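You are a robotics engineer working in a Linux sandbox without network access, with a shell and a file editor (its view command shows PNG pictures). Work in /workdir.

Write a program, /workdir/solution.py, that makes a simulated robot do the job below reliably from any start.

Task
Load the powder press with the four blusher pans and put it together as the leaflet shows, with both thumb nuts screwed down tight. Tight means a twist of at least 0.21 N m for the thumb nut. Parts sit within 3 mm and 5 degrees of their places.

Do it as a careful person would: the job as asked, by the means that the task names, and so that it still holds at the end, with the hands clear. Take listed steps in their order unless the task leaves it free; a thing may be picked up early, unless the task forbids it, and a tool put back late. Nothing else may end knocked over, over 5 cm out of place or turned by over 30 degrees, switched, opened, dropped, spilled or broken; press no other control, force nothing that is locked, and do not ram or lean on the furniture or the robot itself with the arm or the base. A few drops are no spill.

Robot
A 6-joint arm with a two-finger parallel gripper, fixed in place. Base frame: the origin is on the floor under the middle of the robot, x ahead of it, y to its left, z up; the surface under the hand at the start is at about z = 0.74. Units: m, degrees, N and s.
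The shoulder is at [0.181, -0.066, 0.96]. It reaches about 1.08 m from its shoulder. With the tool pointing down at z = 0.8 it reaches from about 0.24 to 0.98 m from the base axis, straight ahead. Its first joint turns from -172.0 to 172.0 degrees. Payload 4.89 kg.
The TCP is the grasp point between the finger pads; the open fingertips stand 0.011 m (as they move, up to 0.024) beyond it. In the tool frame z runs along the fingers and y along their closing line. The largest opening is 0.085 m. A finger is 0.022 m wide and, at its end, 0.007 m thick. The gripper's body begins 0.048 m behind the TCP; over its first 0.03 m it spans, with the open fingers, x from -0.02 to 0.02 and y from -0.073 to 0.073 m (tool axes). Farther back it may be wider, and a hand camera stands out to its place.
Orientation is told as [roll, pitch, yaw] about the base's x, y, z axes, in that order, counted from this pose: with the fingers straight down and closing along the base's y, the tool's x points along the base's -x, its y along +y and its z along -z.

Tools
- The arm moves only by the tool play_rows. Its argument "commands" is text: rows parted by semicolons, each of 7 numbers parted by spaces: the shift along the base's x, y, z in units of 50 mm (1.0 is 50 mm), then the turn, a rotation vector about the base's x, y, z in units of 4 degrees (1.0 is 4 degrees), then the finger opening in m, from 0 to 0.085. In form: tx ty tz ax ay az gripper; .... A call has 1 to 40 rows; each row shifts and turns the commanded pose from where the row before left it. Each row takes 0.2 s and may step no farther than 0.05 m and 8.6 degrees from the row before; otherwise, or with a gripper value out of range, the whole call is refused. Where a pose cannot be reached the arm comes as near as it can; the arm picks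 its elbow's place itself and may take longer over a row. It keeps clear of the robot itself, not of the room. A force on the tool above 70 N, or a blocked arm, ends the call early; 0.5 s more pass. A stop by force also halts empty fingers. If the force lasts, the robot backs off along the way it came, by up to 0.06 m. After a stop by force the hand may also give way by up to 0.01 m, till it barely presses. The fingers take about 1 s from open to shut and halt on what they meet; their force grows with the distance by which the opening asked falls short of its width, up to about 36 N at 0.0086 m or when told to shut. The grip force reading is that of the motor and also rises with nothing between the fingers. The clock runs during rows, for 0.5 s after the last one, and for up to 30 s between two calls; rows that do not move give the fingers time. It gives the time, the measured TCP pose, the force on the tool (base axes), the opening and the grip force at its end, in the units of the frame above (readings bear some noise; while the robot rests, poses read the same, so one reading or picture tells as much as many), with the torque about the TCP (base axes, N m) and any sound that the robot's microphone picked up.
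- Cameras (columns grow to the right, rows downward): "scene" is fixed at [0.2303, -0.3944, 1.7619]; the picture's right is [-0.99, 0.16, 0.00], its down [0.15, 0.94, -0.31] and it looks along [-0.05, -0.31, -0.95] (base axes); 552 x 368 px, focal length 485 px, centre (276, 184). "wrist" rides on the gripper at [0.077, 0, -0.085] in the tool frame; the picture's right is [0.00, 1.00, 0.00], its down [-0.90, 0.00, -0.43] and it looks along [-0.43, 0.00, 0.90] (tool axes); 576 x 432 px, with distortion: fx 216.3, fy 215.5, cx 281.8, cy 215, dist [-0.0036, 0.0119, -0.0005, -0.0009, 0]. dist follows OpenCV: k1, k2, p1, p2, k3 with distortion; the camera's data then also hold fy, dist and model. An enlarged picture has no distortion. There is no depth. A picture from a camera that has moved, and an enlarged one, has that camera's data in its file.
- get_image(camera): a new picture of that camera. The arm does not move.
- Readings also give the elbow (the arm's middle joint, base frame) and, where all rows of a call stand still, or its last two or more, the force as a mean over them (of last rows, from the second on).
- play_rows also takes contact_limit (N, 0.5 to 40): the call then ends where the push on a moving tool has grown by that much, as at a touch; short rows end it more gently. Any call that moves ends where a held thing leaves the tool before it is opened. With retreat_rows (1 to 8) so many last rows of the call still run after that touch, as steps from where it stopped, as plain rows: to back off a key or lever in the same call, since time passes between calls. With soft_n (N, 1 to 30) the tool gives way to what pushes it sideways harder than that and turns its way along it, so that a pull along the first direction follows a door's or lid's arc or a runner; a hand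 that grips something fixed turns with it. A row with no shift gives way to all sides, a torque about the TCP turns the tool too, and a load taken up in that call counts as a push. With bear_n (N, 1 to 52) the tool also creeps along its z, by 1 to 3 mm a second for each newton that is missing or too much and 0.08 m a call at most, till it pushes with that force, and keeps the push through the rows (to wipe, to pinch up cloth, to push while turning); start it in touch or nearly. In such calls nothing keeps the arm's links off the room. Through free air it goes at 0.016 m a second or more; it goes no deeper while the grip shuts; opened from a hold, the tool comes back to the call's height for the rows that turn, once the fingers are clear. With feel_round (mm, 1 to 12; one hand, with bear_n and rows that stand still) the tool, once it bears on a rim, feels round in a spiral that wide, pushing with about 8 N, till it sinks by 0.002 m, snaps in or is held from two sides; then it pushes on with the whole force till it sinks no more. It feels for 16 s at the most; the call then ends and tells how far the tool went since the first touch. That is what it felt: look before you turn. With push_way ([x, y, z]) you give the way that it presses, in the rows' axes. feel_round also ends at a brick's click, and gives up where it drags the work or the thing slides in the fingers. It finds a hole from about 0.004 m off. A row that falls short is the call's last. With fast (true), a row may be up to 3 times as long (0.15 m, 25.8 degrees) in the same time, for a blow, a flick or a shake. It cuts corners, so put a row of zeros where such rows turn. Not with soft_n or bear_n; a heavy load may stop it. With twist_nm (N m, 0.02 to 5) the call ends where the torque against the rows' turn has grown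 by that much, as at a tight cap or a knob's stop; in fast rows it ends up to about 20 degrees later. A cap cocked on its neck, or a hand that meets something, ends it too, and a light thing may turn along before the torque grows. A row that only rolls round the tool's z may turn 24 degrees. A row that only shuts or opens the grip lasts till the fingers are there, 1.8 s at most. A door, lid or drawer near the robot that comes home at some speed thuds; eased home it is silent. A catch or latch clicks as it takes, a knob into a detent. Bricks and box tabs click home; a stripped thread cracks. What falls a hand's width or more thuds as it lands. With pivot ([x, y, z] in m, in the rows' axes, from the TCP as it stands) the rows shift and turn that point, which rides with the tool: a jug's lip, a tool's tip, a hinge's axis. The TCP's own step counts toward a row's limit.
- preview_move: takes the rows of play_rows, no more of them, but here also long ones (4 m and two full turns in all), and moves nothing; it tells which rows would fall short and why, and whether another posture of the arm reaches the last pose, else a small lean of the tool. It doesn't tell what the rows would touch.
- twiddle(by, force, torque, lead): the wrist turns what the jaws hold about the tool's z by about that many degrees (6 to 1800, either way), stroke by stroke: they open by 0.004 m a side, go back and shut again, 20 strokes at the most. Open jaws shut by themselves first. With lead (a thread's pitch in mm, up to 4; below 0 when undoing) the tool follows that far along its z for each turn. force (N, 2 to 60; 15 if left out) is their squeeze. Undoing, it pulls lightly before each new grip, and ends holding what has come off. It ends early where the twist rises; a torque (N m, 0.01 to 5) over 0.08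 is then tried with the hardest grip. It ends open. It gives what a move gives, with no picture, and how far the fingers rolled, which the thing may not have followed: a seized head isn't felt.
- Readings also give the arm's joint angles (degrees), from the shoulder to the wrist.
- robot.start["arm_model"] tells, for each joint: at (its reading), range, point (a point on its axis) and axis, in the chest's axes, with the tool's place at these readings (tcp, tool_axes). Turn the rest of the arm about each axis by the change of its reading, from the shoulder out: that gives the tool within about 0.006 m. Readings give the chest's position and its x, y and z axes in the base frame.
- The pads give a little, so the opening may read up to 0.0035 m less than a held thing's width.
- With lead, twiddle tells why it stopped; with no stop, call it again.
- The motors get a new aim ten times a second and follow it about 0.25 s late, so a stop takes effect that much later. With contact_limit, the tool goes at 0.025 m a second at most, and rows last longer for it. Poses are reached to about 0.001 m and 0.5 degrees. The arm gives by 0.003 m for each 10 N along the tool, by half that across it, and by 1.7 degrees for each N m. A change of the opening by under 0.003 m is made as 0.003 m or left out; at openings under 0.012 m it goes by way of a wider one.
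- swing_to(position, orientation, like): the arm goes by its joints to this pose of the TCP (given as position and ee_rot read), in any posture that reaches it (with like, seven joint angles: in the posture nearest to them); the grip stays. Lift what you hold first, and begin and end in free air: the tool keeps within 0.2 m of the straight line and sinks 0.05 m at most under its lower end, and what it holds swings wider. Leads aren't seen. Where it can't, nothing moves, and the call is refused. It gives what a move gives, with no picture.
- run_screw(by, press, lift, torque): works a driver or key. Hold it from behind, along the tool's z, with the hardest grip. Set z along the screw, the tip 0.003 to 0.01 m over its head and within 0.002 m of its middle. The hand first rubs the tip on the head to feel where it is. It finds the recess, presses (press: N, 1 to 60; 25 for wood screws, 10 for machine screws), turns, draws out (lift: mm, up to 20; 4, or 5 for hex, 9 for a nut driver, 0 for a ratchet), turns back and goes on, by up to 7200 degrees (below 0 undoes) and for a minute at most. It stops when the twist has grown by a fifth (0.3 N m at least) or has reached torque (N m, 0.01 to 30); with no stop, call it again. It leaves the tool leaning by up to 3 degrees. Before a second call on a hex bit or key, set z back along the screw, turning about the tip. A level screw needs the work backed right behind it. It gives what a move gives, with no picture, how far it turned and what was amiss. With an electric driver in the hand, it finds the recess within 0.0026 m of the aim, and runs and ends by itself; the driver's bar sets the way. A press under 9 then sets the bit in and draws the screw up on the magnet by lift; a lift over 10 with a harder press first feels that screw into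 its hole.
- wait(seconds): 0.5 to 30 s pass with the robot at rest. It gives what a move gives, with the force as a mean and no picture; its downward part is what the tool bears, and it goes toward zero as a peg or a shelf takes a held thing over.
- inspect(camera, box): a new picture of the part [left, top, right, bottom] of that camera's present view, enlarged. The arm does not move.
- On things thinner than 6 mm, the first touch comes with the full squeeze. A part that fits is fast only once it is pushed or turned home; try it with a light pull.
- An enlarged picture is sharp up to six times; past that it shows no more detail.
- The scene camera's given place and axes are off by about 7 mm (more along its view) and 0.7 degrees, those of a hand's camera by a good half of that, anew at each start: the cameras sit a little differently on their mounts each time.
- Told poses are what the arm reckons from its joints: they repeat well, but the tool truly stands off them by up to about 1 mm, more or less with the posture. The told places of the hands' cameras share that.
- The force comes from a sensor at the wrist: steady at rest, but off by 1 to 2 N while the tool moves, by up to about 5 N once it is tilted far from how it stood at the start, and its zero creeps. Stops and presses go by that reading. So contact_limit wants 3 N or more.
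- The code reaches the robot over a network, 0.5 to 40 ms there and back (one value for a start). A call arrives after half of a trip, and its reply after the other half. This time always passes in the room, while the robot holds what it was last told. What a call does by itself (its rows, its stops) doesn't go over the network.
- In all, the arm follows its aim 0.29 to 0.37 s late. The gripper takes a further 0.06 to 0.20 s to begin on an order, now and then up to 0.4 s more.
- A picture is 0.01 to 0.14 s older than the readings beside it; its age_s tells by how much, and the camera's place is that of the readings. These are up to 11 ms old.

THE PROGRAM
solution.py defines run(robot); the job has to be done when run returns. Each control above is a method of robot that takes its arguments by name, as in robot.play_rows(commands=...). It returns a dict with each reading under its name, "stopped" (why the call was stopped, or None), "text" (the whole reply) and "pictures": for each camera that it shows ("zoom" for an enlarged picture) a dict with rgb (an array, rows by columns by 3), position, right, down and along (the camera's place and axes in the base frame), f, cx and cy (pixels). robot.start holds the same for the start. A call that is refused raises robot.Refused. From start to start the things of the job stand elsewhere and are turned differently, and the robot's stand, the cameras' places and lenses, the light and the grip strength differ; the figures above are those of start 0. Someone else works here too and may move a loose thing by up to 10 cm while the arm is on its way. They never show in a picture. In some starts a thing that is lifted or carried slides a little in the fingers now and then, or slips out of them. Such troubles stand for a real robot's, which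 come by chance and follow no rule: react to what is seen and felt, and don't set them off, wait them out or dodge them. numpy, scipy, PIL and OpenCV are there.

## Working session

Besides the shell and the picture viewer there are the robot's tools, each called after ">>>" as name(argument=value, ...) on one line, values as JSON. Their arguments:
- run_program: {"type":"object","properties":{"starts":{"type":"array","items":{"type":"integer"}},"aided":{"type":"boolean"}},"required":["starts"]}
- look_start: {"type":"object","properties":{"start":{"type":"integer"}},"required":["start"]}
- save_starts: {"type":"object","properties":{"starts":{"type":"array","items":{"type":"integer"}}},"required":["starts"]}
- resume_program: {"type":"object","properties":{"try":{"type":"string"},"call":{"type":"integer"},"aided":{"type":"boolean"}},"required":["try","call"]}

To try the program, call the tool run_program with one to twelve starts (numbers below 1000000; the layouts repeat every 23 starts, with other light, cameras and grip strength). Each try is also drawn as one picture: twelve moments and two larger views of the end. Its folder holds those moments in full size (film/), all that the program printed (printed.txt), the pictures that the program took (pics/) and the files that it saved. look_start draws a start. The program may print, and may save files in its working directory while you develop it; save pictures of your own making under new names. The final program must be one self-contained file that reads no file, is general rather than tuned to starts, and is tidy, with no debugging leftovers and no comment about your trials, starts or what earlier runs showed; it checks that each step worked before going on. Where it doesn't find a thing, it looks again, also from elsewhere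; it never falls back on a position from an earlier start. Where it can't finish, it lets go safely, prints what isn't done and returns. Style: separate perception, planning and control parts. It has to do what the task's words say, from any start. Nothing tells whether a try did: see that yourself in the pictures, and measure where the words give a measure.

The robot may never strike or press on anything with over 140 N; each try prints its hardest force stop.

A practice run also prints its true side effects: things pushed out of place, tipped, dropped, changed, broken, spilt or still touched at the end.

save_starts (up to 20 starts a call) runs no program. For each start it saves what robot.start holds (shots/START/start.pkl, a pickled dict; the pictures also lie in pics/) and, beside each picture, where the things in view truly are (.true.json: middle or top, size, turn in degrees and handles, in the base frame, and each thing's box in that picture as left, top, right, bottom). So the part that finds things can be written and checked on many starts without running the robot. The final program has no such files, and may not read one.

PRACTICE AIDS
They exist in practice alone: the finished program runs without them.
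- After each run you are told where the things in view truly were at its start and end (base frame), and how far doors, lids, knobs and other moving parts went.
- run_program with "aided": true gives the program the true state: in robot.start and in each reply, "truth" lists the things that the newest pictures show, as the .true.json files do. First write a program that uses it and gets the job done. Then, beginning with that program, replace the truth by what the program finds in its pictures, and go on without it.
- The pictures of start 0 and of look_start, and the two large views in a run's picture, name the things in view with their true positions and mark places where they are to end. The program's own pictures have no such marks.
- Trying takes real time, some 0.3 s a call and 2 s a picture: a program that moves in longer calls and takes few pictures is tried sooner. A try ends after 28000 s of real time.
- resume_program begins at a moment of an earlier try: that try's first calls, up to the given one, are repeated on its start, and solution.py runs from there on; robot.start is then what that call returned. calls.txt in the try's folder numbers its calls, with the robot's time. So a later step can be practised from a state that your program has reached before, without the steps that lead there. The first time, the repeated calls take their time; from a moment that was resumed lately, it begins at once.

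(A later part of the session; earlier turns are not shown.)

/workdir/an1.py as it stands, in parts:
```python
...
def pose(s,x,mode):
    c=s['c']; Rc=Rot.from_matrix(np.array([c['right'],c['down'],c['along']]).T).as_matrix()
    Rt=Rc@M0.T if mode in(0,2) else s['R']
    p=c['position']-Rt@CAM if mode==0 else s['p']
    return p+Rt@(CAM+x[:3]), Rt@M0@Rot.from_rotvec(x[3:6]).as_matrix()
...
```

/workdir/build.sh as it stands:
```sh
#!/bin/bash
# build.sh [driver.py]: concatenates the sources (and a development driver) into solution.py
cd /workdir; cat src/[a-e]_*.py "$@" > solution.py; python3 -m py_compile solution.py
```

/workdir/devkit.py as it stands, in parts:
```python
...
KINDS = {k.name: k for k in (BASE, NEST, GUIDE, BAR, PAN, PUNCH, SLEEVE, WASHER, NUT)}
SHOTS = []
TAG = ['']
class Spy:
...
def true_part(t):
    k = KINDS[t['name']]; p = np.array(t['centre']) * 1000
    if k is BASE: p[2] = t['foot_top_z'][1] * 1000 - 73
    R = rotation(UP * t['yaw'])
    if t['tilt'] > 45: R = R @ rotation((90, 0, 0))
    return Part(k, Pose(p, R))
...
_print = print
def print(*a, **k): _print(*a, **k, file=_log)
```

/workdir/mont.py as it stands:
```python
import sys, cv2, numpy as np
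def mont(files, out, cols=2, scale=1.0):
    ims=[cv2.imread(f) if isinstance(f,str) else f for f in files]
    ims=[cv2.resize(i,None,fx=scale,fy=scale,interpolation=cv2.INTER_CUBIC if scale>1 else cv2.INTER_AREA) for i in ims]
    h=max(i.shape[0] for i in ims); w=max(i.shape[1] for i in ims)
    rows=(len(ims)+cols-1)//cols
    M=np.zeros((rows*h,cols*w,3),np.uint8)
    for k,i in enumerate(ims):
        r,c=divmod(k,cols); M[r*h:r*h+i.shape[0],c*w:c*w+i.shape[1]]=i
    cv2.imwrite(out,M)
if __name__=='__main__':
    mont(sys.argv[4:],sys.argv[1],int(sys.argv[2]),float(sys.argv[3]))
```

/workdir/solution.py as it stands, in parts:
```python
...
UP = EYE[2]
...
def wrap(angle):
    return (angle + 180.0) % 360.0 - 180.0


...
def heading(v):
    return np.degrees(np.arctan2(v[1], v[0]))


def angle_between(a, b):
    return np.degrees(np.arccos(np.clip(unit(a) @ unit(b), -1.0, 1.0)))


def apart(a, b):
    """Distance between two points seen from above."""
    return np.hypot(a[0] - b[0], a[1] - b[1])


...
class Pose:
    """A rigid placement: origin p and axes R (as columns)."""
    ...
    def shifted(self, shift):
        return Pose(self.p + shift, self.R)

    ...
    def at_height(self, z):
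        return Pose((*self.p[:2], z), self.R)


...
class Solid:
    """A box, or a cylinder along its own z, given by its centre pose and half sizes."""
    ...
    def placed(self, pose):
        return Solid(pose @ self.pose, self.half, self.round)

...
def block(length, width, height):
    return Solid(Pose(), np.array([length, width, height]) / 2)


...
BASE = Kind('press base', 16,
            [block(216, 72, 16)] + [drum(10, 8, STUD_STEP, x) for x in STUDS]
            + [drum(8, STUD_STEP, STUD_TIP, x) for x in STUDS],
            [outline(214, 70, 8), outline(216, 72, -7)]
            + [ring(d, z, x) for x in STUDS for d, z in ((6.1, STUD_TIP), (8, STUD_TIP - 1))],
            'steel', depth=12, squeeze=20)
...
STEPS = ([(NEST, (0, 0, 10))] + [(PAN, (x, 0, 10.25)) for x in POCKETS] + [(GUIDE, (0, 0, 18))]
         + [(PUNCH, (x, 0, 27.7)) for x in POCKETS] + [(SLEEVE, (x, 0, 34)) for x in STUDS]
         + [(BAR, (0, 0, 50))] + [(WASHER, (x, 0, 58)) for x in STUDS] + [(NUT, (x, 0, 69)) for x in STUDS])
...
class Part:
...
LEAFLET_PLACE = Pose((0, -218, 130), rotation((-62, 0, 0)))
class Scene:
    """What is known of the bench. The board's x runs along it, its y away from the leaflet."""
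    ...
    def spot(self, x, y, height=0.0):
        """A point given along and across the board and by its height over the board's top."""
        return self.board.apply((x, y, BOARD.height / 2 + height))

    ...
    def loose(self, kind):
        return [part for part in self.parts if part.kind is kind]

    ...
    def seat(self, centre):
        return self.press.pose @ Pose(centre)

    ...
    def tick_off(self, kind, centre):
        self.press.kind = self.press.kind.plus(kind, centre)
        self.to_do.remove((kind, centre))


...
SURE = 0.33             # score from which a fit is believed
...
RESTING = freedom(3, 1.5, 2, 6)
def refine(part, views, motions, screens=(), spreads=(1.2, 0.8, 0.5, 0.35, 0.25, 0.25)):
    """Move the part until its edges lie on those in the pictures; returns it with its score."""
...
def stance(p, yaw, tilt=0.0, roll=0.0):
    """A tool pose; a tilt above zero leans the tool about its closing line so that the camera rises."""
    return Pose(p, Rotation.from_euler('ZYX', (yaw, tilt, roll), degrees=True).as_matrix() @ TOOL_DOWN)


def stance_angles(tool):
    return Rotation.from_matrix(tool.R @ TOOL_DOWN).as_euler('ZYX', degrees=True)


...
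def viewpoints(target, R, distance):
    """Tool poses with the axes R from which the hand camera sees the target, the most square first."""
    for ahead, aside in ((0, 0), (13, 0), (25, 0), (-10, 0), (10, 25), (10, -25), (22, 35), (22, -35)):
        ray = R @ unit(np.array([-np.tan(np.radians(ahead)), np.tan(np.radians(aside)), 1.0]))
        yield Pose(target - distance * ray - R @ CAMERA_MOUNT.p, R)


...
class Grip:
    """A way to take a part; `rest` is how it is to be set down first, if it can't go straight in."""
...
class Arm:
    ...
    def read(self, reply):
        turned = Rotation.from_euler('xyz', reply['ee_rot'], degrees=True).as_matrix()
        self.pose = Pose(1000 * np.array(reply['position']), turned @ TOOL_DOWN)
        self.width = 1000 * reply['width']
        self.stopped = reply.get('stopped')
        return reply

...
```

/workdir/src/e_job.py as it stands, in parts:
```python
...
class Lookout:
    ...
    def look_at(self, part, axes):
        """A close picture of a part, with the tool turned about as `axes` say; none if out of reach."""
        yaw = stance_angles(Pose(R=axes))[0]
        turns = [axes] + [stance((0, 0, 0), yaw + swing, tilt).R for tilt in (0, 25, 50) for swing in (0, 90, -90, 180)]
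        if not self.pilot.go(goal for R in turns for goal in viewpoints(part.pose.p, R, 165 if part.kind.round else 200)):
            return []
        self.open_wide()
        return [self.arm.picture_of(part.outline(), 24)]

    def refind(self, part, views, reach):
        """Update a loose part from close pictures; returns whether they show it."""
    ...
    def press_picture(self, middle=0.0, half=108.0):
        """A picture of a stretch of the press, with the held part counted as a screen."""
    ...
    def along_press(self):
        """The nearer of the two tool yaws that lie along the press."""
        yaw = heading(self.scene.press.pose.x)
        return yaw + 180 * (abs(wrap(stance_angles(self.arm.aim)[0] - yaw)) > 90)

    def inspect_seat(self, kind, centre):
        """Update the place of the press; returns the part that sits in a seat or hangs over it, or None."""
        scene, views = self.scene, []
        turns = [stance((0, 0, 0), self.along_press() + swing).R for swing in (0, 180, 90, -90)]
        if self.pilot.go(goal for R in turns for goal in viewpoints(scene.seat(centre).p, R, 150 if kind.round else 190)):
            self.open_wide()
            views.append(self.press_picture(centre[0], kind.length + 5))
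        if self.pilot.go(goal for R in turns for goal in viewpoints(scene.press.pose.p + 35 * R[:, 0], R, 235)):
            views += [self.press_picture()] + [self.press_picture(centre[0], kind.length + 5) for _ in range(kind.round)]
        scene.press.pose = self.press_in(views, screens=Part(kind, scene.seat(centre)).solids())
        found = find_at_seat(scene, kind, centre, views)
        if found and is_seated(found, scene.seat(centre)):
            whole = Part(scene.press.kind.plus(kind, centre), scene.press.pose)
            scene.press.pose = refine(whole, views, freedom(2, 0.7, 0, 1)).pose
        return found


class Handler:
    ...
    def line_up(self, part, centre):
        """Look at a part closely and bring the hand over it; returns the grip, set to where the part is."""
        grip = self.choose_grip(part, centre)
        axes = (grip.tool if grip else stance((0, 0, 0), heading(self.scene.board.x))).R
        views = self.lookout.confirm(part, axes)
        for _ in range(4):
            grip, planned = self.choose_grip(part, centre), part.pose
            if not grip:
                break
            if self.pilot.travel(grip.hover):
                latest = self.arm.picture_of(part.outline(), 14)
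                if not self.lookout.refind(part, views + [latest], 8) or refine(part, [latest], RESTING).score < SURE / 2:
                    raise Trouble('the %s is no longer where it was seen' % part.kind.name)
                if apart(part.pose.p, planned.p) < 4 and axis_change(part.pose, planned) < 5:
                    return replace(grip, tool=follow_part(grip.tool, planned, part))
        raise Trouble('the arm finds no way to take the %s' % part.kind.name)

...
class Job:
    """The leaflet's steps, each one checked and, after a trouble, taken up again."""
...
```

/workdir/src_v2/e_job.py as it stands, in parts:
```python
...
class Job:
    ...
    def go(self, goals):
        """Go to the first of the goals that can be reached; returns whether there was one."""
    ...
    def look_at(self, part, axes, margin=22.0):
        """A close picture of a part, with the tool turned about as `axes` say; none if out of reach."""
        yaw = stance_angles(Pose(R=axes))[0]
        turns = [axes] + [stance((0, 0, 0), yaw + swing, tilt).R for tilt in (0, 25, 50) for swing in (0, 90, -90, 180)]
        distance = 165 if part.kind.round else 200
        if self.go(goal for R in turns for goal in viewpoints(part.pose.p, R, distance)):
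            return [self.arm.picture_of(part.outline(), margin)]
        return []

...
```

```bash
cd /workdir && sed -n 300,570p src/e_job.py
```

```text
    def set_down(self, rest, near=(40, 90), yaws=range(0, 360, 30)):
        """Put the held part on a free place of the bench; returns it as a part of the scene."""
        arm, kind, occupied = self.arm, self.arm.held.kind, []
        now = heading((arm.pose @ arm.held.pose).R @ rest.T[:, 0]) - heading(self.scene.board.x)
        yaws = sorted(yaws, key=lambda yaw: abs(wrap(yaw - now)))
        while len(occupied) < 3:
            place = self.carry((place for place in free_places(self.scene, kind, rest, near, yaws)
                                if all(apart(place.p, other.p) > 60 for other in occupied)), 35)
            tool = place @ arm.held.pose.inverse()
            arm.move(tool.shifted(UP * 35))
            if not arm.creep(tool.shifted(UP * 6), 5):
                arm.creep(tool.shifted(-UP * 4), 5, step=2)
                part = Part(kind, (arm.pose @ arm.held.pose).at_height(place.p[2]), score=1.0)
                arm.let_go(arm.width + 16, 50)
                self.scene.parts.append(part)
                return part
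            self.pilot.rise(30)
            occupied.append(place)
        raise Trouble('no free place was found for the %s' % kind.name)

    def free_hand(self):
        """Put down whatever is held, the way it is turned now, and draw back."""
        self.pilot.rise(30)
        if self.arm.held:
            self.lookout.check_hand()
            part = Part(self.arm.held.kind, self.arm.pose @ self.arm.held.pose)
            self.set_down(levelled(part, 90).R)

    def let_down_here(self):
        """The last resort: lower what is held until it rests on something, and let go of it there."""
        arm = self.arm
        if arm.held:
            arm.creep(arm.aim.at_height(self.scene.table), 5)
            arm.let_go(arm.width + 12, 50)


# ======================================================================== the job

SNUG, TIGHT = 0.3, 0.42     # N m; both lie over the 0.21 that is asked for
NUT_ON_THREAD = 7.3         # how far over its seat a nut meets the thread
NUDGES = ((0, 0), (0, 0), (0, 0), (0.7, 0), (-0.7, 0), (0, 0.7), (0, -0.7), (0, 0))


class Job:
    """The leaflet's steps, each one checked and, after a trouble, taken up again."""

    def __init__(self, robot):
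        self.arm, self.scene = Arm(robot), Scene()
        self.pilot = Pilot(self.arm, self.scene)
        self.lookout = Lookout(self.arm, self.scene, self.pilot)
        self.handler = Handler(self.arm, self.scene, self.pilot, self.lookout)

    def do(self):
        self.persist(lambda again: self.lookout.get_bearings())
        self.persist(self.steady_base)
        while self.scene.to_do:
            self.persist(self.fit_next)
        self.persist(self.check_nuts)

    def persist(self, step):
        """Do a step; after a trouble free the hand and do it again, telling it so."""
        for attempt in range(8):
            try:
                if attempt:
                    self.handler.free_hand()
                return step(attempt > 0)
            except Trouble as trouble:
                if isinstance(trouble, NotFound) and attempt > 1 or attempt == 7:
                    raise

    def leave(self):
        """End with empty fingers, high over the bench."""
        for free_hand in (self.handler.free_hand, self.handler.let_down_here):
            with contextlib.suppress(Trouble):
                free_hand()
        if self.scene.board:
            with contextlib.suppress(Trouble):
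                self.pilot.go(stance(self.scene.spot(0, 60, height), self.lookout.along_press() if self.scene.press else 0)
                              for height in (300, 250, 200))

    # ------------------------------------------------------------ the base

    def steady_base(self, again):
        """Move the base to a free level place if a stud stands beyond the board's edge."""
        scene = self.scene
        if again or not scene.press:
            scene.press = None
            self.lookout.search(BASE)
        for _ in range(3):
            self.lookout.confirm(scene.press, stance((0, 0, 0), heading(scene.press.pose.x) + 90).R)
            margins = scene.margin(scene.press.pose.apply(grid(STUDS, (-15, 15), [0])))
            if angle_between(scene.press.pose.z, UP) < 2 and (margins.min() > 0 or margins.max() < -20):
                scene.press.pose = levelled(scene.press)
                self.lookout.inspect_seat(*STEPS[0])
                return
            self.handler.take(scene.press)
            scene.press = self.handler.set_down(EYE, WORK_PLACE, (0, 180, 15, -15, 165, 195))
        raise Trouble('the press base could not be set level')

    # ------------------------------------------------------------ one step of the leaflet

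    def fit_next(self, again):
        kind, centre = self.scene.to_do[0]
        if again:
            self.lookout.note_long_parts(*self.lookout.survey_pictures(SURVEYS[0]))
            if any([self.finish(*step) for step in list(self.scene.to_do) if step[0] is kind]):
                self.scene.parts = [self.scene.press]
                if self.scene.to_do:
                    self.lookout.search(self.scene.to_do[0][0])
                return
        if again or not self.scene.loose(kind):
            self.lookout.search(kind)
        self.fetch(kind, centre)
        self.insert(centre)
        if kind is NUT:
            self.screw_down(centre)
        self.arm.let_go(max(self.arm.opening, self.arm.width + 9), 45 if kind.round else 70)
        if not self.finish(kind, centre, tightened=True):
            raise Trouble('the %s is not in its seat' % kind.name)

    def fetch(self, kind, centre):
        """Get a part of this kind into the fingers, held so that it can go to its seat."""
        part = min(self.scene.loose(kind), key=lambda part: (part.score < 0.45, apart(part.pose.p, self.scene.press.pose.p)))
        for _ in range(5):
            grip = self.handler.take(part, centre)
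            if grip.rest is None:
                return
            part = self.handler.set_down(grip.rest)
        raise Trouble('the %s could not be stood up' % kind.name)

    def hover(self, centre):
        """Hold the part over its seat; returns the seat, turned as the part is to lie in it."""
        arm, scene, kind = self.arm, self.scene, self.arm.held.kind
        above = entry_height(kind, centre) + 14
        if not kind.round:
            self.look_past_plate(centre, above)
        places = seatings(scene.press, arm.held, centre)
        if not kind.round:
            places.sort(key=lambda place: -(place @ arm.held.pose.inverse()).x @ arm.pose.x)
        place = self.handler.carry(places, above)
        if not kind.round:
            return place
        seen = self.lookout.press_in([self.lookout.press_picture(centre[0], kind.length + 10)], turning=False)
        return place.shifted(seen.p - scene.press.pose.p)

    def look_past_plate(self, centre, above):
        """A held plate hides the press from right over it, so check from beside it that the press hasn't moved."""
        arm, press = self.arm, self.scene.press
        tools = [(place @ arm.held.pose.inverse()).shifted(UP * (above + 10) + press.pose.y * side)
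                 for place in seatings(press, arm.held, centre) for side in (-65, 65)]
        if self.pilot.go(sorted(tools, key=lambda tool: apart(tool.p, arm.pose.p) - 500 * tool.x @ arm.pose.x)):
            seen = self.lookout.press_in([self.lookout.press_picture()])
            if apart(seen.p, press.pose.p) > 2 or angle_between(seen.x, press.pose.x) > 1.2:
                press.pose = seen

    def insert(self, centre):
        """Lower the held part until it is in its seat, or so far that it can only slide into it."""
        arm, kind = self.arm, self.arm.held.kind
        entry = entry_height(kind, centre)
        for attempt, nudge in enumerate(NUDGES):
            place = self.hover(centre).shifted((*nudge, 0))
            tool = place @ arm.held.pose.inverse()
            floor = place.p[2] + (1.75 if kind is PAN else -kind.height / 2)
            early = max(NUT_ON_THREAD * (kind is NUT), floor - tool.apply(hand_points(arm.width))[:, 2].min())
            arm.move(tool.shifted(UP * (entry + 5)))
            arm.creep(tool.shifted(UP * (early - 2.5)), 4 if kind in (PAN, NUT) or not kind.round else 7)
            miss = arm.pose.p - tool.p
            if miss[2] < early + 1.5 and (kind is not PAN or np.hypot(*miss[:2]) < 0.6 or attempt > 2):
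                return
            if not kind.round:
                self.lookout.check_hand()
                ends = (arm.pose @ arm.held.pose).apply(grid(STUDS, [0], [0]))
                if ends[:, 2].max() < place.p[2] + entry - 6:
                    return
            arm.move(arm.aim.at_height(tool.p[2] + entry + 14), step=10, rest=1)
            self.lookout.check_hand()
        raise Trouble('the %s would not go in' % kind.name)

    def finish(self, kind, centre, tightened=False):
        """Look at a seat and help home a part that hangs over it; returns whether the step is done."""
        for attempt in range(4):
            part = self.lookout.inspect_seat(kind, centre)
            if not part:
                return False
            if is_seated(part, self.scene.seat(centre)) and (tightened or kind is not NUT):
                self.scene.tick_off(kind, centre)
                return True
            if kind is NUT:
                self.straddle(part, centre, 0, NUT.width + 16)
                self.screw_down(centre)
                tightened = True
            elif kind.round:
                self.centre_and_lower(part, centre, 90 * (attempt % 2))
            else:
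                self.press_level(part, centre)
            self.arm.let_go(max(self.arm.opening, self.arm.width + 9), 50)
        return False

    def straddle(self, part, centre, swing, opening, shift=0.0, depth=None):
        """Bring the open fingers down over a seat, to the height of the part that hangs there."""
        depth = part.kind.depth if depth is None else depth
        height = part.pose.p[2] + part.kind.height / 2 - depth + finger_reach(opening)
        spot = self.scene.seat(centre).at_height(height).apply((shift, 0, 0))
        self.arm.fingers(opening)
        for tool in (stance(spot, self.lookout.along_press() + swing + turn) for turn in (0, 180, -swing, 180 - swing)):
            if (clearance(tool.apply(hand_points(opening)) + UP * 3, self.scene.obstacles()) > 1
                    and self.pilot.travel(tool.shifted(UP * 35), [tool])):
                self.arm.creep(tool, 6 if part.kind.round else 10)
                return
        raise Trouble('the arm finds no way to the %s on the press' % part.kind.name)

    def centre_and_lower(self, part, centre, swing):
        """Pinch a round part over the middle of its seat and lower it."""
        arm = self.arm
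        self.straddle(part, centre, swing, part.kind.width + 10)
        arm.fingers(part.kind.width - 2)
        arm.creep(arm.aim.shifted(UP * (self.scene.seat(centre).p[2] - part.pose.p[2])), 6)

    def press_level(self, part, centre):
        """Press lightly on the higher end of a plate that has stuck on the studs."""
        high = max((-58, 58), key=lambda x: part.pose.apply((x, 0, 0))[2])
        self.straddle(part, centre, 0, part.kind.width - 20, high, part.pose.p[2] - self.scene.seat(centre).p[2])

    # ------------------------------------------------------------ the nuts

    def screw_down(self, centre):
        """Run the nut between the fingers down its stud, following it with the hand, and tighten it."""
        arm, yaw = self.arm, stance_angles(self.arm.pose)[0]
        for _ in range(12):
            snug = arm.twist(480, SNUG)
            seat = self.scene.seat(centre)
            arm.move(stance((*seat.p[:2], arm.pose.p[2]), yaw), rest=1)
            nut = find_at_seat(self.scene, NUT, centre, [self.lookout.press_picture(centre[0], 30)])
            if not nut:
                raise Trouble('the thumb nut is not on its stud')
            gap = max(nut.pose.p[2] - seat.p[2], 0)
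            arm.move(stance(seat.p + UP * (gap + NUT.height / 2 - NUT.depth + finger_reach(NUT.width)), yaw))
            if snug and gap < 2:
                arm.twist(60, TIGHT)
                return
            if snug:
                arm.twist(-360, TIGHT)
        raise Trouble('the thumb nut would not tighten')

    def check_nuts(self, again):
        """Try both nuts once more, now that the other one bears on the bar too."""
        for kind, centre in STEPS[-2:]:
            self.lookout.inspect_seat(kind, centre)
            self.straddle(Part(kind, self.scene.seat(centre)), centre, 0, NUT.width + 16)
            snug = self.arm.twist(120, SNUG)
            if not snug:
                self.screw_down(centre)
            self.arm.let_go(self.arm.opening, 50)


def run(robot):
    job = Job(robot)
    try:
        job.do()
        print('The press is put together and both thumb nuts are tight.')
    except (Trouble, robot.Refused) as trouble:
        left = [kind.name for kind, _ in job.scene.to_do] or ['the last check of the thumb nuts']
        print('Stopped: %s. Not done: %s.' % (trouble, ', '.join(left)))
    with contextlib.suppress(robot.Refused):
        job.leave()
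```

```bash
cd /workdir && cat devkit.py drv2.py dv.py pk.py; ls runs | tail; nproc; free -g
```

```text
# ---------------------------------------------------------------- development only
import pickle, time
np.set_printoptions(precision=2, suppress=True, linewidth=170)
KINDS = {k.name: k for k in (BASE, NEST, GUIDE, BAR, PAN, PUNCH, SLEEVE, WASHER, NUT)}
SHOTS = []
TAG = ['']
class Spy:
    def __init__(s, r): s.r = r; s.start = r.start; s.Refused = r.Refused; s.last = r.start; s.truth = r.start.get('truth', []); s.n = 0; s.npre = 0
    def __getattr__(s, name):
        def call(**kw):
            o = getattr(s.r, name)(**kw); s.n += 1; s.npre += name == 'preview_move'
            if 'position' in o: s.last = o
            if o.get('truth'): s.truth = o['truth']
            for cam, pic in (o.get('pictures') or {}).items():
                SHOTS.append(dict(c=pic, cam=kw.get('camera'), tag=TAG[0], p=np.array(s.last['position']), e=s.last['ee_rot'], w=s.last['width'], truth=o.get('truth'), n=s.n))
            return o
        return call
def true_part(t):
    k = KINDS[t['name']]; p = np.array(t['centre']) * 1000
    if k is BASE: p[2] = t['foot_top_z'][1] * 1000 - 73
    R = rotation(UP * t['yaw'])
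    if t['tilt'] > 45: R = R @ rotation((90, 0, 0))
    return Part(k, Pose(p, R))
def true_scene(truth):
    T = {t['name']: np.array(t['centre']) * 1000 for t in truth}
    ex = unit((T['nest plate'] - T['guide plate']) * (1, 1, 0)); f = flat((T['nest plate'] + T['guide plate']) / 2, heading(ex))
    sc = Scene(f.shifted(f.y * 70).at_height(744.5)); sc.parts = [true_part(t) for t in truth if t['name'] in KINDS]
    return sc
_log = open('log.txt', 'w', buffering=1) if __name__ != '__main__' else None
_print = print
def print(*a, **k): _print(*a, **k, file=_log)

def run(robot):
    import traceback
    t0 = time.time(); r = Spy(robot); j = Job(r)
    def n(*w): print('%4.0f/%4d' % (r.last['t'], r.n), *w); TAG[0] = str(w[0])
    globals()['note'] = n
    globals().get('tweak', lambda j: None)(j)
    try:
        j.do(); _print('done')
    except Exception as e:
        print(traceback.format_exc()); _print('FAILED', repr(e), len(j.to_do), 'left')
    finally:
        pickle.dump(dict(mount=(j.arm.mount.p, j.arm.mount.R)), open('state.pkl', 'wb'))
        pickle.dump(SHOTS, open('shots.pkl', 'wb')); print('wall', time.time() - t0, r.last['t'])
# development helpers: load the sources, draw fits
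import pickle, glob, sys, time
import numpy as np, cv2
np.set_printoptions(precision=2,suppress=True,linewidth=170)
for f in sorted(glob.glob('/workdir/src/[a-e]_*.py')): exec(compile(open(f).read(),f,'exec'),globals())
from mont import mont
def draw(view, parts, screens=(), k=1, text=''):
    im=cv2.resize(view.rgb.astype(np.uint8)[...,::-1],None,fx=k,fy=k,interpolation=cv2.INTER_CUBIC).copy()
    for p in parts:
        P,T=visible_edges(p,view,screens)
        for u,v in (view.project(P)+.5)*k-.5: cv2.circle(im,(int(round(u*8)),int(round(v*8))),8,(0,255,0),-1,cv2.LINE_AA,3)
    cv2.putText(im,text,(4,18),0,.55,(255,0,0),2)
    return im
def oldview(s,x0=np.load('/workdir/x0.npy')):
    c=s['c']; Rc=Rotation.from_matrix(np.array([c['right'],c['down'],c['along']]).T).as_matrix()
    tool=Pose(s['p']*1000,s['R']); mount=Pose(CAMERA_MOUNT.p+x0[:3]*1000,CAMERA_MOUNT.R@rotation(np.degrees(x0[3:6])))
    v=View(c,tool@mount,[h.placed(tool) for h in hand_solids(s['w']*1000)[:7]]); v.tool=tool; return v
def marks_report(part,views,groups=None):
    # mean outward offset per ring / outline
    k=part.kind; m=k.marks; key=[]
    for view in views:
        P=part.pose.apply(m[:,:3]); T=m[:,3:]@part.pose.R.T; seen=view.sees(P,part.solids())
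        if seen.sum()<6: continue
        N,o,w,_=edge_offsets(view,P[seen],T[seen],0.35)
        out=np.cross(T[seen],part.pose.z); s=(N*out).sum(1); up=N@part.pose.z
        key+=list(zip(np.nonzero(seen)[0],s,up,o,w))
    key=np.array(key); a=0
    for n in groups:
        sel=(key[:,0]>=a)&(key[:,0]<a+n); q=key[sel]
        if len(q)>5:
            sol=np.linalg.solve((q[:,1:3].T*q[:,4])@q[:,1:3]+np.eye(2)*.3,(q[:,1:3].T*q[:,4])@q[:,3])
            print('   mark',m[a,:3],'n',len(q),'w %.2f dr %.2f dz %.2f'%(q[:,4].mean(),*sol))
        a+=n
exec(open('/workdir/devkit.py').read().split('_log =')[0])
def load(run): return pickle.load(open(glob.glob(f'/workdir/runs/{run}/shots.pkl')[0],'rb'))
def mkview(s,mount=CAMERA_MOUNT):
    c=s['c']
    if s['cam']=='scene': return View(c,Pose(1000*np.array(c['position']),camera_axes(c)))
    tool=Pose(s['p']*1000,camera_axes(c)@CAMERA_MOUNT.R.T)
    v=View(c,tool@mount,[h.placed(tool) for h in hand_solids(s['w']*1000)[:8]]); v.tool=tool; return v
def truth_of(S):
    T=[]
    for s in S:
        for t in s['truth'] or []:
            if t['name'] in KINDS and not any(u['name']==t['name'] and apart(u['centre'],t['centre'])<.008 for u in T): T.append(t)
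    return true_scene(T)
RUNS=['010_start0','010_start7']+['011_start%d'%i for i in (24,26,27,28,29,31,32,34)]
MOUNTS={k:Pose(*v) for k,v in pickle.load(open('/workdir/tmp/mounts.pkl','rb')).items()}
def mount_of(run): return Pose(*pickle.load(open(f'/workdir/runs/{run}/state.pkl','rb'))['mount'])
def shots(run,*ns):
    S=load(run); m=mount_of(run); return S,[mkview(s,m) for s in S if s['n'] in ns]
# pk.py run cols scale n1 n2 ... : montage of the shots with these call numbers (a-b for a range)
import pickle, sys, cv2
from mont import mont
S=pickle.load(open(f'runs/{sys.argv[1]}/shots.pkl','rb')); sel=[]
for t in sys.argv[4:]:
    a,_,b=t.partition('-'); sel+=[s for s in S if int(a)<=s['n']<=int(b or a)]
ims=[]
for s in sel:
    im=s['c']['rgb'][...,::-1].copy(); cv2.putText(im,str(s['n']),(5,25),0,.8,(255,0,0),2); ims.append(im)
mont(ims,'tmp/a.png',int(sys.argv[2]),float(sys.argv[3])); print([s['n'] for s in sel])
013_start55
013_start56
013_start57
014_start51
015_start3
015_start5
016_start5
017_start50
018_start50
019_start50
2
               total        used        free      shared  buff/cache   available
Mem:               3           0           3           0           0           3
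Swap:              0           0           0
```

```bash
cd /workdir && python3 - <<'EOF'
import re
s=open('devkit.py').read()
s=s.replace("sc = Scene(f.shifted(f.y * 70).at_height(744.5)); sc.parts","sc = Scene(); sc.board = f.shifted(f.y * 70).at_height(744.5); sc.leaflet = block(560, 316, 5).placed(sc.board @ LEAFLET_PLACE); sc.parts")
s=s.replace("""            if 'position' in o: s.last = o
""","""            if 'position' in o: s.last = o
            s.tell(name, kw, o)
""")
s=s.replace("""    def __getattr__(s, name):""","""    def tell(s, name, kw, o): pass
    def __getattr__(s, name):""")
open('devkit.py','w').write(s)
EOF
cat > drv4.py <<'EOF'

import traceback, functools, re
R_ = [None]; DEPTH = [0]; STATES = {}
def say(*w):
    r = R_[0]; print('%5.0f/%4d' % (r.last['t'], r.n), ' ' * DEPTH[0], *w)
def short(x):
    if isinstance(x, Part):
        return '<%s %s tilt %.1f yaw %.1f s %.2f%s>' % (x.kind.name, x.pose.p, angle_between(x.pose.z, UP), heading(x.pose.x), x.score, err(x))
    if isinstance(x, Kind): return x.name
    if isinstance(x, Pose): return '[%s yaw %.1f]' % (x.p, heading(x.x))
    if isinstance(x, Grip): return 'Grip(%s %s rest %s open %.0f cost %.1f)' % (x.tool.p, stance_angles(x.tool), x.rest is not None, x.opening, x.cost)
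    if isinstance(x, (list, tuple)) and len(x) and isinstance(x[0], View): return '%d views' % len(x)
    if isinstance(x, np.ndarray) and x.ndim > 1: return 'M'
    if isinstance(x, (int, float, str, bool, tuple, type(None), np.ndarray, np.bool_)): return str(x)
    return type(x).__name__
def err(part):
    ts = [true_part(t) for t in R_[0].truth if t['name'] == part.kind.name]
    if not ts or part.pose.p[2] < 500: return ''
    t = min(ts, key=lambda t: np.linalg.norm(t.pose.p - part.pose.p))
    return ' err %s' % (part.pose.p - t.pose.p) + ('' if part.kind.round else ' %.1f' % (wrap(2 * (heading(part.pose.x) - heading(t.pose.x))) / 2))
def trace(cls, name, before=False, after=None):
    f = getattr(cls, name)
    @functools.wraps(f)
    def g(self, *a, **k):
        if before: say(name, *map(short, a)); TAG[0] = name
        DEPTH[0] += before
        try:
            out = f(self, *a, **k)
        except Trouble as e:
            if not getattr(e, 'told', 0): say('!! TROUBLE in', name, repr(e)); e.told = 1
            raise
        finally:
            DEPTH[0] -= before
        if after: 
            w = after(self, out, *a, **k)
            if w is not None: say(name, '->', w)
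        return out
    setattr(cls, name, g)
def dump(job):
    sc = job.scene; P = lambda p: (p.p.tolist(), p.R.tolist())
    return dict(mount=P(job.arm.mount), board=P(sc.board), leaflet=(P(sc.leaflet.pose), sc.leaflet.half.tolist()), press=P(sc.press.pose),
                todo=[STEPS.index(s) for s in sc.to_do], parts=[(p.kind.name, P(p.pose), float(p.score)) for p in sc.parts if p is not sc.press])
def restore(job, d):
    sc = job.scene; job.arm.mount = Pose(*d['mount']); sc.board = Pose(*d['board']); sc.leaflet = Solid(Pose(*d['leaflet'][0]), np.array(d['leaflet'][1]))
    sc.press = Part(BASE, Pose(*d['press']), 1.0); sc.parts = [sc.press] + [Part(KINDS[n], Pose(*p), s) for n, p, s in d['parts']]
    for i, s in enumerate(STEPS):
        if i not in d['todo']: sc.tick_off(*s)
def listing(self, out, *a):
    return ''.join('\n' + ' ' * 16 + short(p) for p in self.scene.parts)
def heldtxt(self, out, *a):
    h = self.arm.held; w = Part(h.kind, self.arm.pose @ h.pose, h.score)
    return 'in hand %s swing %.1f w %.1f %s' % (h.pose.p, angle_between(h.pose.z, -UP), self.arm.width, short(w))
trace(Arm, 'creep', after=lambda s, o, goal, force, **k: 'touched %s miss %s F %s' % (o, s.pose.p - goal.p, np.array(R_[0].last['contact_force'])))
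trace(Arm, 'twist', after=lambda s, o, *a: '%s %s z %.1f | %s' % (a, o, s.pose.p[2], re.sub(r'\s+', ' ', R_[0].last['text'])[:150]))
trace(Pilot, 'travel', after=lambda s, o, goal, *a: None if o else 'no way to %s %s' % (goal.p, stance_angles(goal)))
trace(Pilot, 'go', after=lambda s, o, *a: None if o else 'NO GOAL')
trace(Pilot, 'rise')
trace(Lookout, 'get_bearings', True, listing)
trace(Lookout, 'calibrate_camera', True, lambda s, o: '%s mount %s' % (short(o), s.arm.mount.p))
trace(Lookout, 'search', True, listing)
trace(Lookout, 'search_press', True)
trace(Lookout, 'refind', after=lambda s, o, part, *a: '%s %s' % (o, short(part)))
trace(Lookout, 'confirm')
trace(Lookout, 'check_hand', after=heldtxt)
trace(Lookout, 'press_in', after=lambda s, o, *a, **k: short(Part(BASE, o)))
trace(Lookout, 'inspect_seat', after=lambda s, o, kind, centre: '%s %s press %s' % (short(o), o and o.pose.p - s.scene.seat(centre).p, short(Part(BASE, s.scene.press.pose))))
trace(Handler, 'choose_grip', after=lambda s, o, *a: short(o))
for n in ('take', 'set_down', 'free_hand', 'let_down_here'): trace(Handler, n, True)
for n in ('line_up', 'reach_in', 'carry'): trace(Handler, n)
for n in ('steady_base', 'insert', 'straddle', 'centre_and_lower', 'press_level', 'screw_down', 'check_nuts', 'leave'): trace(Job, n, True)
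trace(Job, 'finish', True, lambda s, o, *a, **k: str(o))
_fit = Job.fit_next
def fit_next(self, again):
    k = STEPS.index(self.scene.to_do[0])
    say('=== STEP', k, self.scene.to_do[0][0].name, 'AGAIN' if again else '', 'wall %.0f cpu %.0f' % (time.time() - T0, time.process_time()))
    if not again: STATES[k] = (R_[0].n, dump(self))
    NOTES.extend(['again@%d' % k] * again)
    try: return _fit(self, again)
    except Trouble as e:
        if not getattr(e, 'told', 0): say('!! TROUBLE', repr(e))
        NOTES.append(str(e)[:45]); raise
Job.fit_next = fit_next
NOTES = []; T0 = time.time()
def tell(s, name, kw, o):
    t = o.get('text', '')
    if name == 'preview_move':
        if 'every row is in reach' not in t: say('preview:', re.sub(r'\s+', ' ', t)[:170])
        return
    if name in ('inspect', 'get_image'): return
    if (o.get('stopped') and 'contact_limit' not in kw and name != 'twiddle') or 'out of reach' in t or 'left the tool' in t or 'sound' in t.lower() and 'sound: none' not in t.lower() or '70' in str(o.get('stopped')):
        say('## ', name, o.get('stopped'), '|', re.sub(r'\s+', ' ', t)[:420])
Spy.tell = tell
_run = run
def run(robot):
    r = R_[0] = Spy(robot); jobs = []
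    init = Job.__init__
    def keep(self, robot):
        init(self, robot); jobs.append(self); globals().get('tweak', lambda j: None)(self)
    Job.__init__ = keep
    try:
        _run(r)
    except Exception as e:
        print(traceback.format_exc()); _print('CRASH', repr(e))
    finally:
        j = jobs[0]; _print('left', len(j.scene.to_do), 'calls', r.n, 'previews', r.npre, 'wall %.0f' % (time.time() - T0), NOTES)
        pickle.dump(dict(mount=(j.arm.mount.p, j.arm.mount.R), states=STATES), open('state.pkl', 'wb'))
        pickle.dump(SHOTS, open('shots.pkl', 'wb')); print('wall', time.time() - T0, r.last['t'])
EOF
python3 - <<'EOF'
p='/workdir/src/e_job.py'
s=open(p).read()
def rep(a,b):
    global s
    assert s.count(a)==1,(a,s.count(a)); s=s.replace(a,b)
rep("""        if not self.pilot.go(goal for R in turns for goal in viewpoints(part.pose.p, R, 165 if part.kind.round else 200)):
""","""        distance = 165 if part.kind.round else 200
        if not self.pilot.go(goal for R in turns for goal in viewpoints(part.pose.p, R, distance)):
""")
rep("""        if self.pilot.go(goal for R in turns for goal in viewpoints(scene.seat(centre).p, R, 150 if kind.round else 190)):
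""","""        distance = 150 if kind.round else 190
        if self.pilot.go(goal for R in turns for goal in viewpoints(scene.seat(centre).p, R, distance)):
""")
rep("""            views += [self.press_picture()] + [self.press_picture(centre[0], kind.length + 5) for _ in range(kind.round)]
""","""            views.append(self.press_picture())
            if kind.round:
                views.append(self.press_picture(centre[0], kind.length + 5))
""")
rep("""                if not self.lookout.refind(part, views + [latest], 8) or refine(part, [latest], RESTING).score < SURE / 2:
""","""                shown = self.lookout.refind(part, views + [latest], 8)
                if not shown or refine(part, [latest], RESTING).score < SURE / 2:
""")
rep("""            with contextlib.suppress(Trouble):
                self.pilot.go(stance(self.scene.spot(0, 60, height), self.lookout.along_press() if self.scene.press else 0)
                              for height in (300, 250, 200))
""","""            yaw = stance_angles(self.arm.aim)[0]
            with contextlib.suppress(Trouble):
                self.pilot.go(stance(self.scene.spot(0, 60, height), yaw) for height in (300, 250, 200))
""")
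rep("""        part = min(self.scene.loose(kind), key=lambda part: (part.score < 0.45, apart(part.pose.p, self.scene.press.pose.p)))
""","""        press = self.scene.press.pose
        part = min(self.scene.loose(kind), key=lambda part: (part.score < 0.45, apart(part.pose.p, press.p)))
""")
open(p,'w').write(s)
EOF
awk 'length>120{print FILENAME": "FNR}' src/*.py; ./build.sh devkit.py drv4.py; python3 -m pyflakes solution.py 2>&1 | head; df -h /workdir | tail -1; du -sh runs
```

```text
python3.13: No module named pyflakes
/dev/vda        252G  4.4G   77G   6% /
3.1G	runs
```

>>> run_program(starts=[69,70,74], aided=true)

```text
start 69: the program ran to its end; ended at 1290 s after 893 calls; force stops 0; side effects: none; picture: runs/020_start69/film.png
truly, at the start (base frame, m): press base middle [0.18, -0.707, 0.789], turned 180.0 degrees; nest plate middle [0.405, -0.807, 0.761], turned 180.0 degrees; guide plate middle [-0.045, -0.807, 0.765], turned 180.0 degrees; pressure bar middle [0.18, -0.842, 0.765], turned 180.0 degrees; blusher pan middle [0.48, -0.732, 0.764], turned 180.0 degrees; punch middle [0.075, -0.616, 0.764], turned 135.0 degrees; blusher pan middle [0.428, -0.732, 0.764], turned 180.0 degrees; punch middle [-0.136, -0.571, 0.755], turned -16.0 degrees; blusher pan middle [0.376, -0.732, 0.764], turned 180.0 degrees; punch middle [-0.016, -0.732, 0.764], turned 180.0 degrees; blusher pan middle [0.324, -0.732, 0.764], turned 180.0 degrees; punch middle [0.036, -0.732, 0.764], turned 180.0 degrees; stop sleeve middle [0.556, -0.801, 0.749], turned 76.0 degrees; thick washer middle [0.388, -0.657, 0.763], turned 180.0 degrees; stop sleeve middle [-0.003, -0.613, 0.759], turned 36.0 degrees; thick washer middle [-0.028, -0.657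, 0.763], turned 180.0 degrees
truly, at the end (base frame, m): press base middle [0.18, -0.707, 0.789], turned 180.0 degrees; nest plate middle [0.18, -0.707, 0.767], turned 180.0 degrees; guide plate middle [0.18, -0.708, 0.775], turned 180.0 degrees; pressure bar middle [0.18, -0.707, 0.807], turned 180.0 degrees; thick washer middle [0.269, -0.708, 0.815], turned 180.0 degrees; thumb nut middle [0.092, -0.707, 0.826], turned 69.0 degrees; thumb nut middle [0.268, -0.707, 0.826], turned -105.0 degrees; press kit board middle [0.18, -0.737, 0.752], turned 180.0 degrees; press leaflet middle [0.18, -0.979, 0.873], turned 180.0 degrees
left 0 calls 893 previews 198 wall 1949 ['the arm finds no way to the blusher pan on th', 'again@1']

start 70: the program ran to its end; ended at 1089 s after 992 calls; force stops 0; side effects: none; picture: runs/020_start70/film.png
truly, at the start (base frame, m): press base middle [0.33, -0.707, 0.789], turned -180.0 degrees; nest plate middle [0.555, -0.807, 0.761], turned -180.0 degrees; guide plate middle [0.105, -0.807, 0.765], turned -180.0 degrees; pressure bar middle [0.33, -0.842, 0.765], turned -180.0 degrees; blusher pan middle [0.63, -0.732, 0.764], turned -180.0 degrees; punch middle [0.213, -0.577, 0.752], turned -1.0 degrees; blusher pan middle [0.578, -0.732, 0.764], turned 180.0 degrees; punch middle [0.027, -0.616, 0.764], turned 57.0 degrees; blusher pan middle [0.526, -0.732, 0.764], turned -180.0 degrees; punch middle [0.269, -0.637, 0.764], turned -2.0 degrees; blusher pan middle [0.474, -0.732, 0.764], turned -180.0 degrees; punch middle [0.137, -0.721, 0.764], turned 163.0 degrees; stop sleeve middle [0.625, -0.615, 0.759], turned -103.0 degrees; thick washer middle [0.538, -0.657, 0.763], turned -180.0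 degrees; stop sleeve middle [0.092, -0.621, 0.759], turned 5.0 degrees; thick washer middle [0.122, -0.657, 0.763], turned -180.0 degrees
truly, at the end (base frame, m): press base middle [0.33, -0.707, 0.789], turned -180.0 degrees; nest plate middle [0.33, -0.707, 0.767], turned -180.0 degrees; guide plate middle [0.33, -0.707, 0.775], turned 180.0 degrees; pressure bar middle [0.33, -0.707, 0.807], turned 180.0 degrees; punch middle [0.312, -0.708, 0.785], turned 117.0 degrees; punch middle [0.384, -0.708, 0.785], turned 57.0 degrees; punch middle [0.276, -0.707, 0.785], turned -2.0 degrees; punch middle [0.348, -0.708, 0.785], turned 167.0 degrees; thick washer middle [0.538, -0.657, 0.763], turned -180.0 degrees; thick washer middle [0.122, -0.657, 0.763], turned -180.0 degrees; thumb nut middle [0.485, -0.652, 0.758], turned -180.0 degrees; thumb nut middle [0.356, -0.628, 0.758], turned 147.0 degrees; press kit board middle [0.33, -0.737, 0.752], turned -180.0 degrees; press leaflet middle [0.333, -0.984, 0.873], turned 180.0 degrees
left 5 calls 992 previews 211 wall 1797 ['the arm finds no way to the blusher pan on th', 'again@1', 'the pressure bar is not in its seat', 'again@12', 'no pressure bar was found', 'again@12', 'no pressure bar was found']

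start 74: the program ran to its end; ended at 1214 s after 853 calls; force stops 0; side effects: none; picture: runs/020_start74/film.png
truly, at the start (base frame, m): press base middle [0.112, -0.63, 0.788], turned -106.0 degrees; nest plate middle [0.355, -0.807, 0.761], turned 180.0 degrees; guide plate middle [-0.095, -0.807, 0.765], turned 180.0 degrees; pressure bar middle [0.13, -0.842, 0.765], turned 180.0 degrees; blusher pan middle [0.43, -0.732, 0.764], turned 180.0 degrees; punch middle [-0.205, -0.634, 0.764], turned -9.0 degrees; blusher pan middle [0.378, -0.732, 0.764], turned 180.0 degrees; punch middle [-0.282, -0.667, 0.755], turned -89.0 degrees; blusher pan middle [0.326, -0.732, 0.764], turned 180.0 degrees; punch middle [-0.067, -0.698, 0.764], turned -83.0 degrees; blusher pan middle [0.274, -0.732, 0.764], turned 180.0 degrees; punch middle [-0.074, -0.748, 0.764], turned -10.0 degrees; stop sleeve middle [0.238, -0.619, 0.759], turned 114.0 degrees; thick washer middle [0.338, -0.657, 0.763], turned 180.0 degrees; stop sleeve middle [-0.103, -0.611, 0.759], turned 180.0 degrees; thick washer middle [-0.078, -0.657, 0.763], turned 180.0 degrees
truly, at the end (base frame, m): press base middle [0.12, -0.707, 0.789], turned -165.0 degrees; guide plate middle [0.121, -0.707, 0.775], turned -165.0 degrees; pressure bar middle [0.121, -0.707, 0.807], turned -165.0 degrees; thick washer middle [0.205, -0.685, 0.815], turned -180.0 degrees; thumb nut middle [0.205, -0.685, 0.826], turned 150.0 degrees; thumb nut middle [0.035, -0.73, 0.826], turned 155.0 degrees; press kit board middle [0.13, -0.737, 0.752], turned 180.0 degrees; press leaflet middle [0.13, -0.979, 0.873], turned -180.0 degrees
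left 0 calls 853 previews 189 wall 1863 []
```

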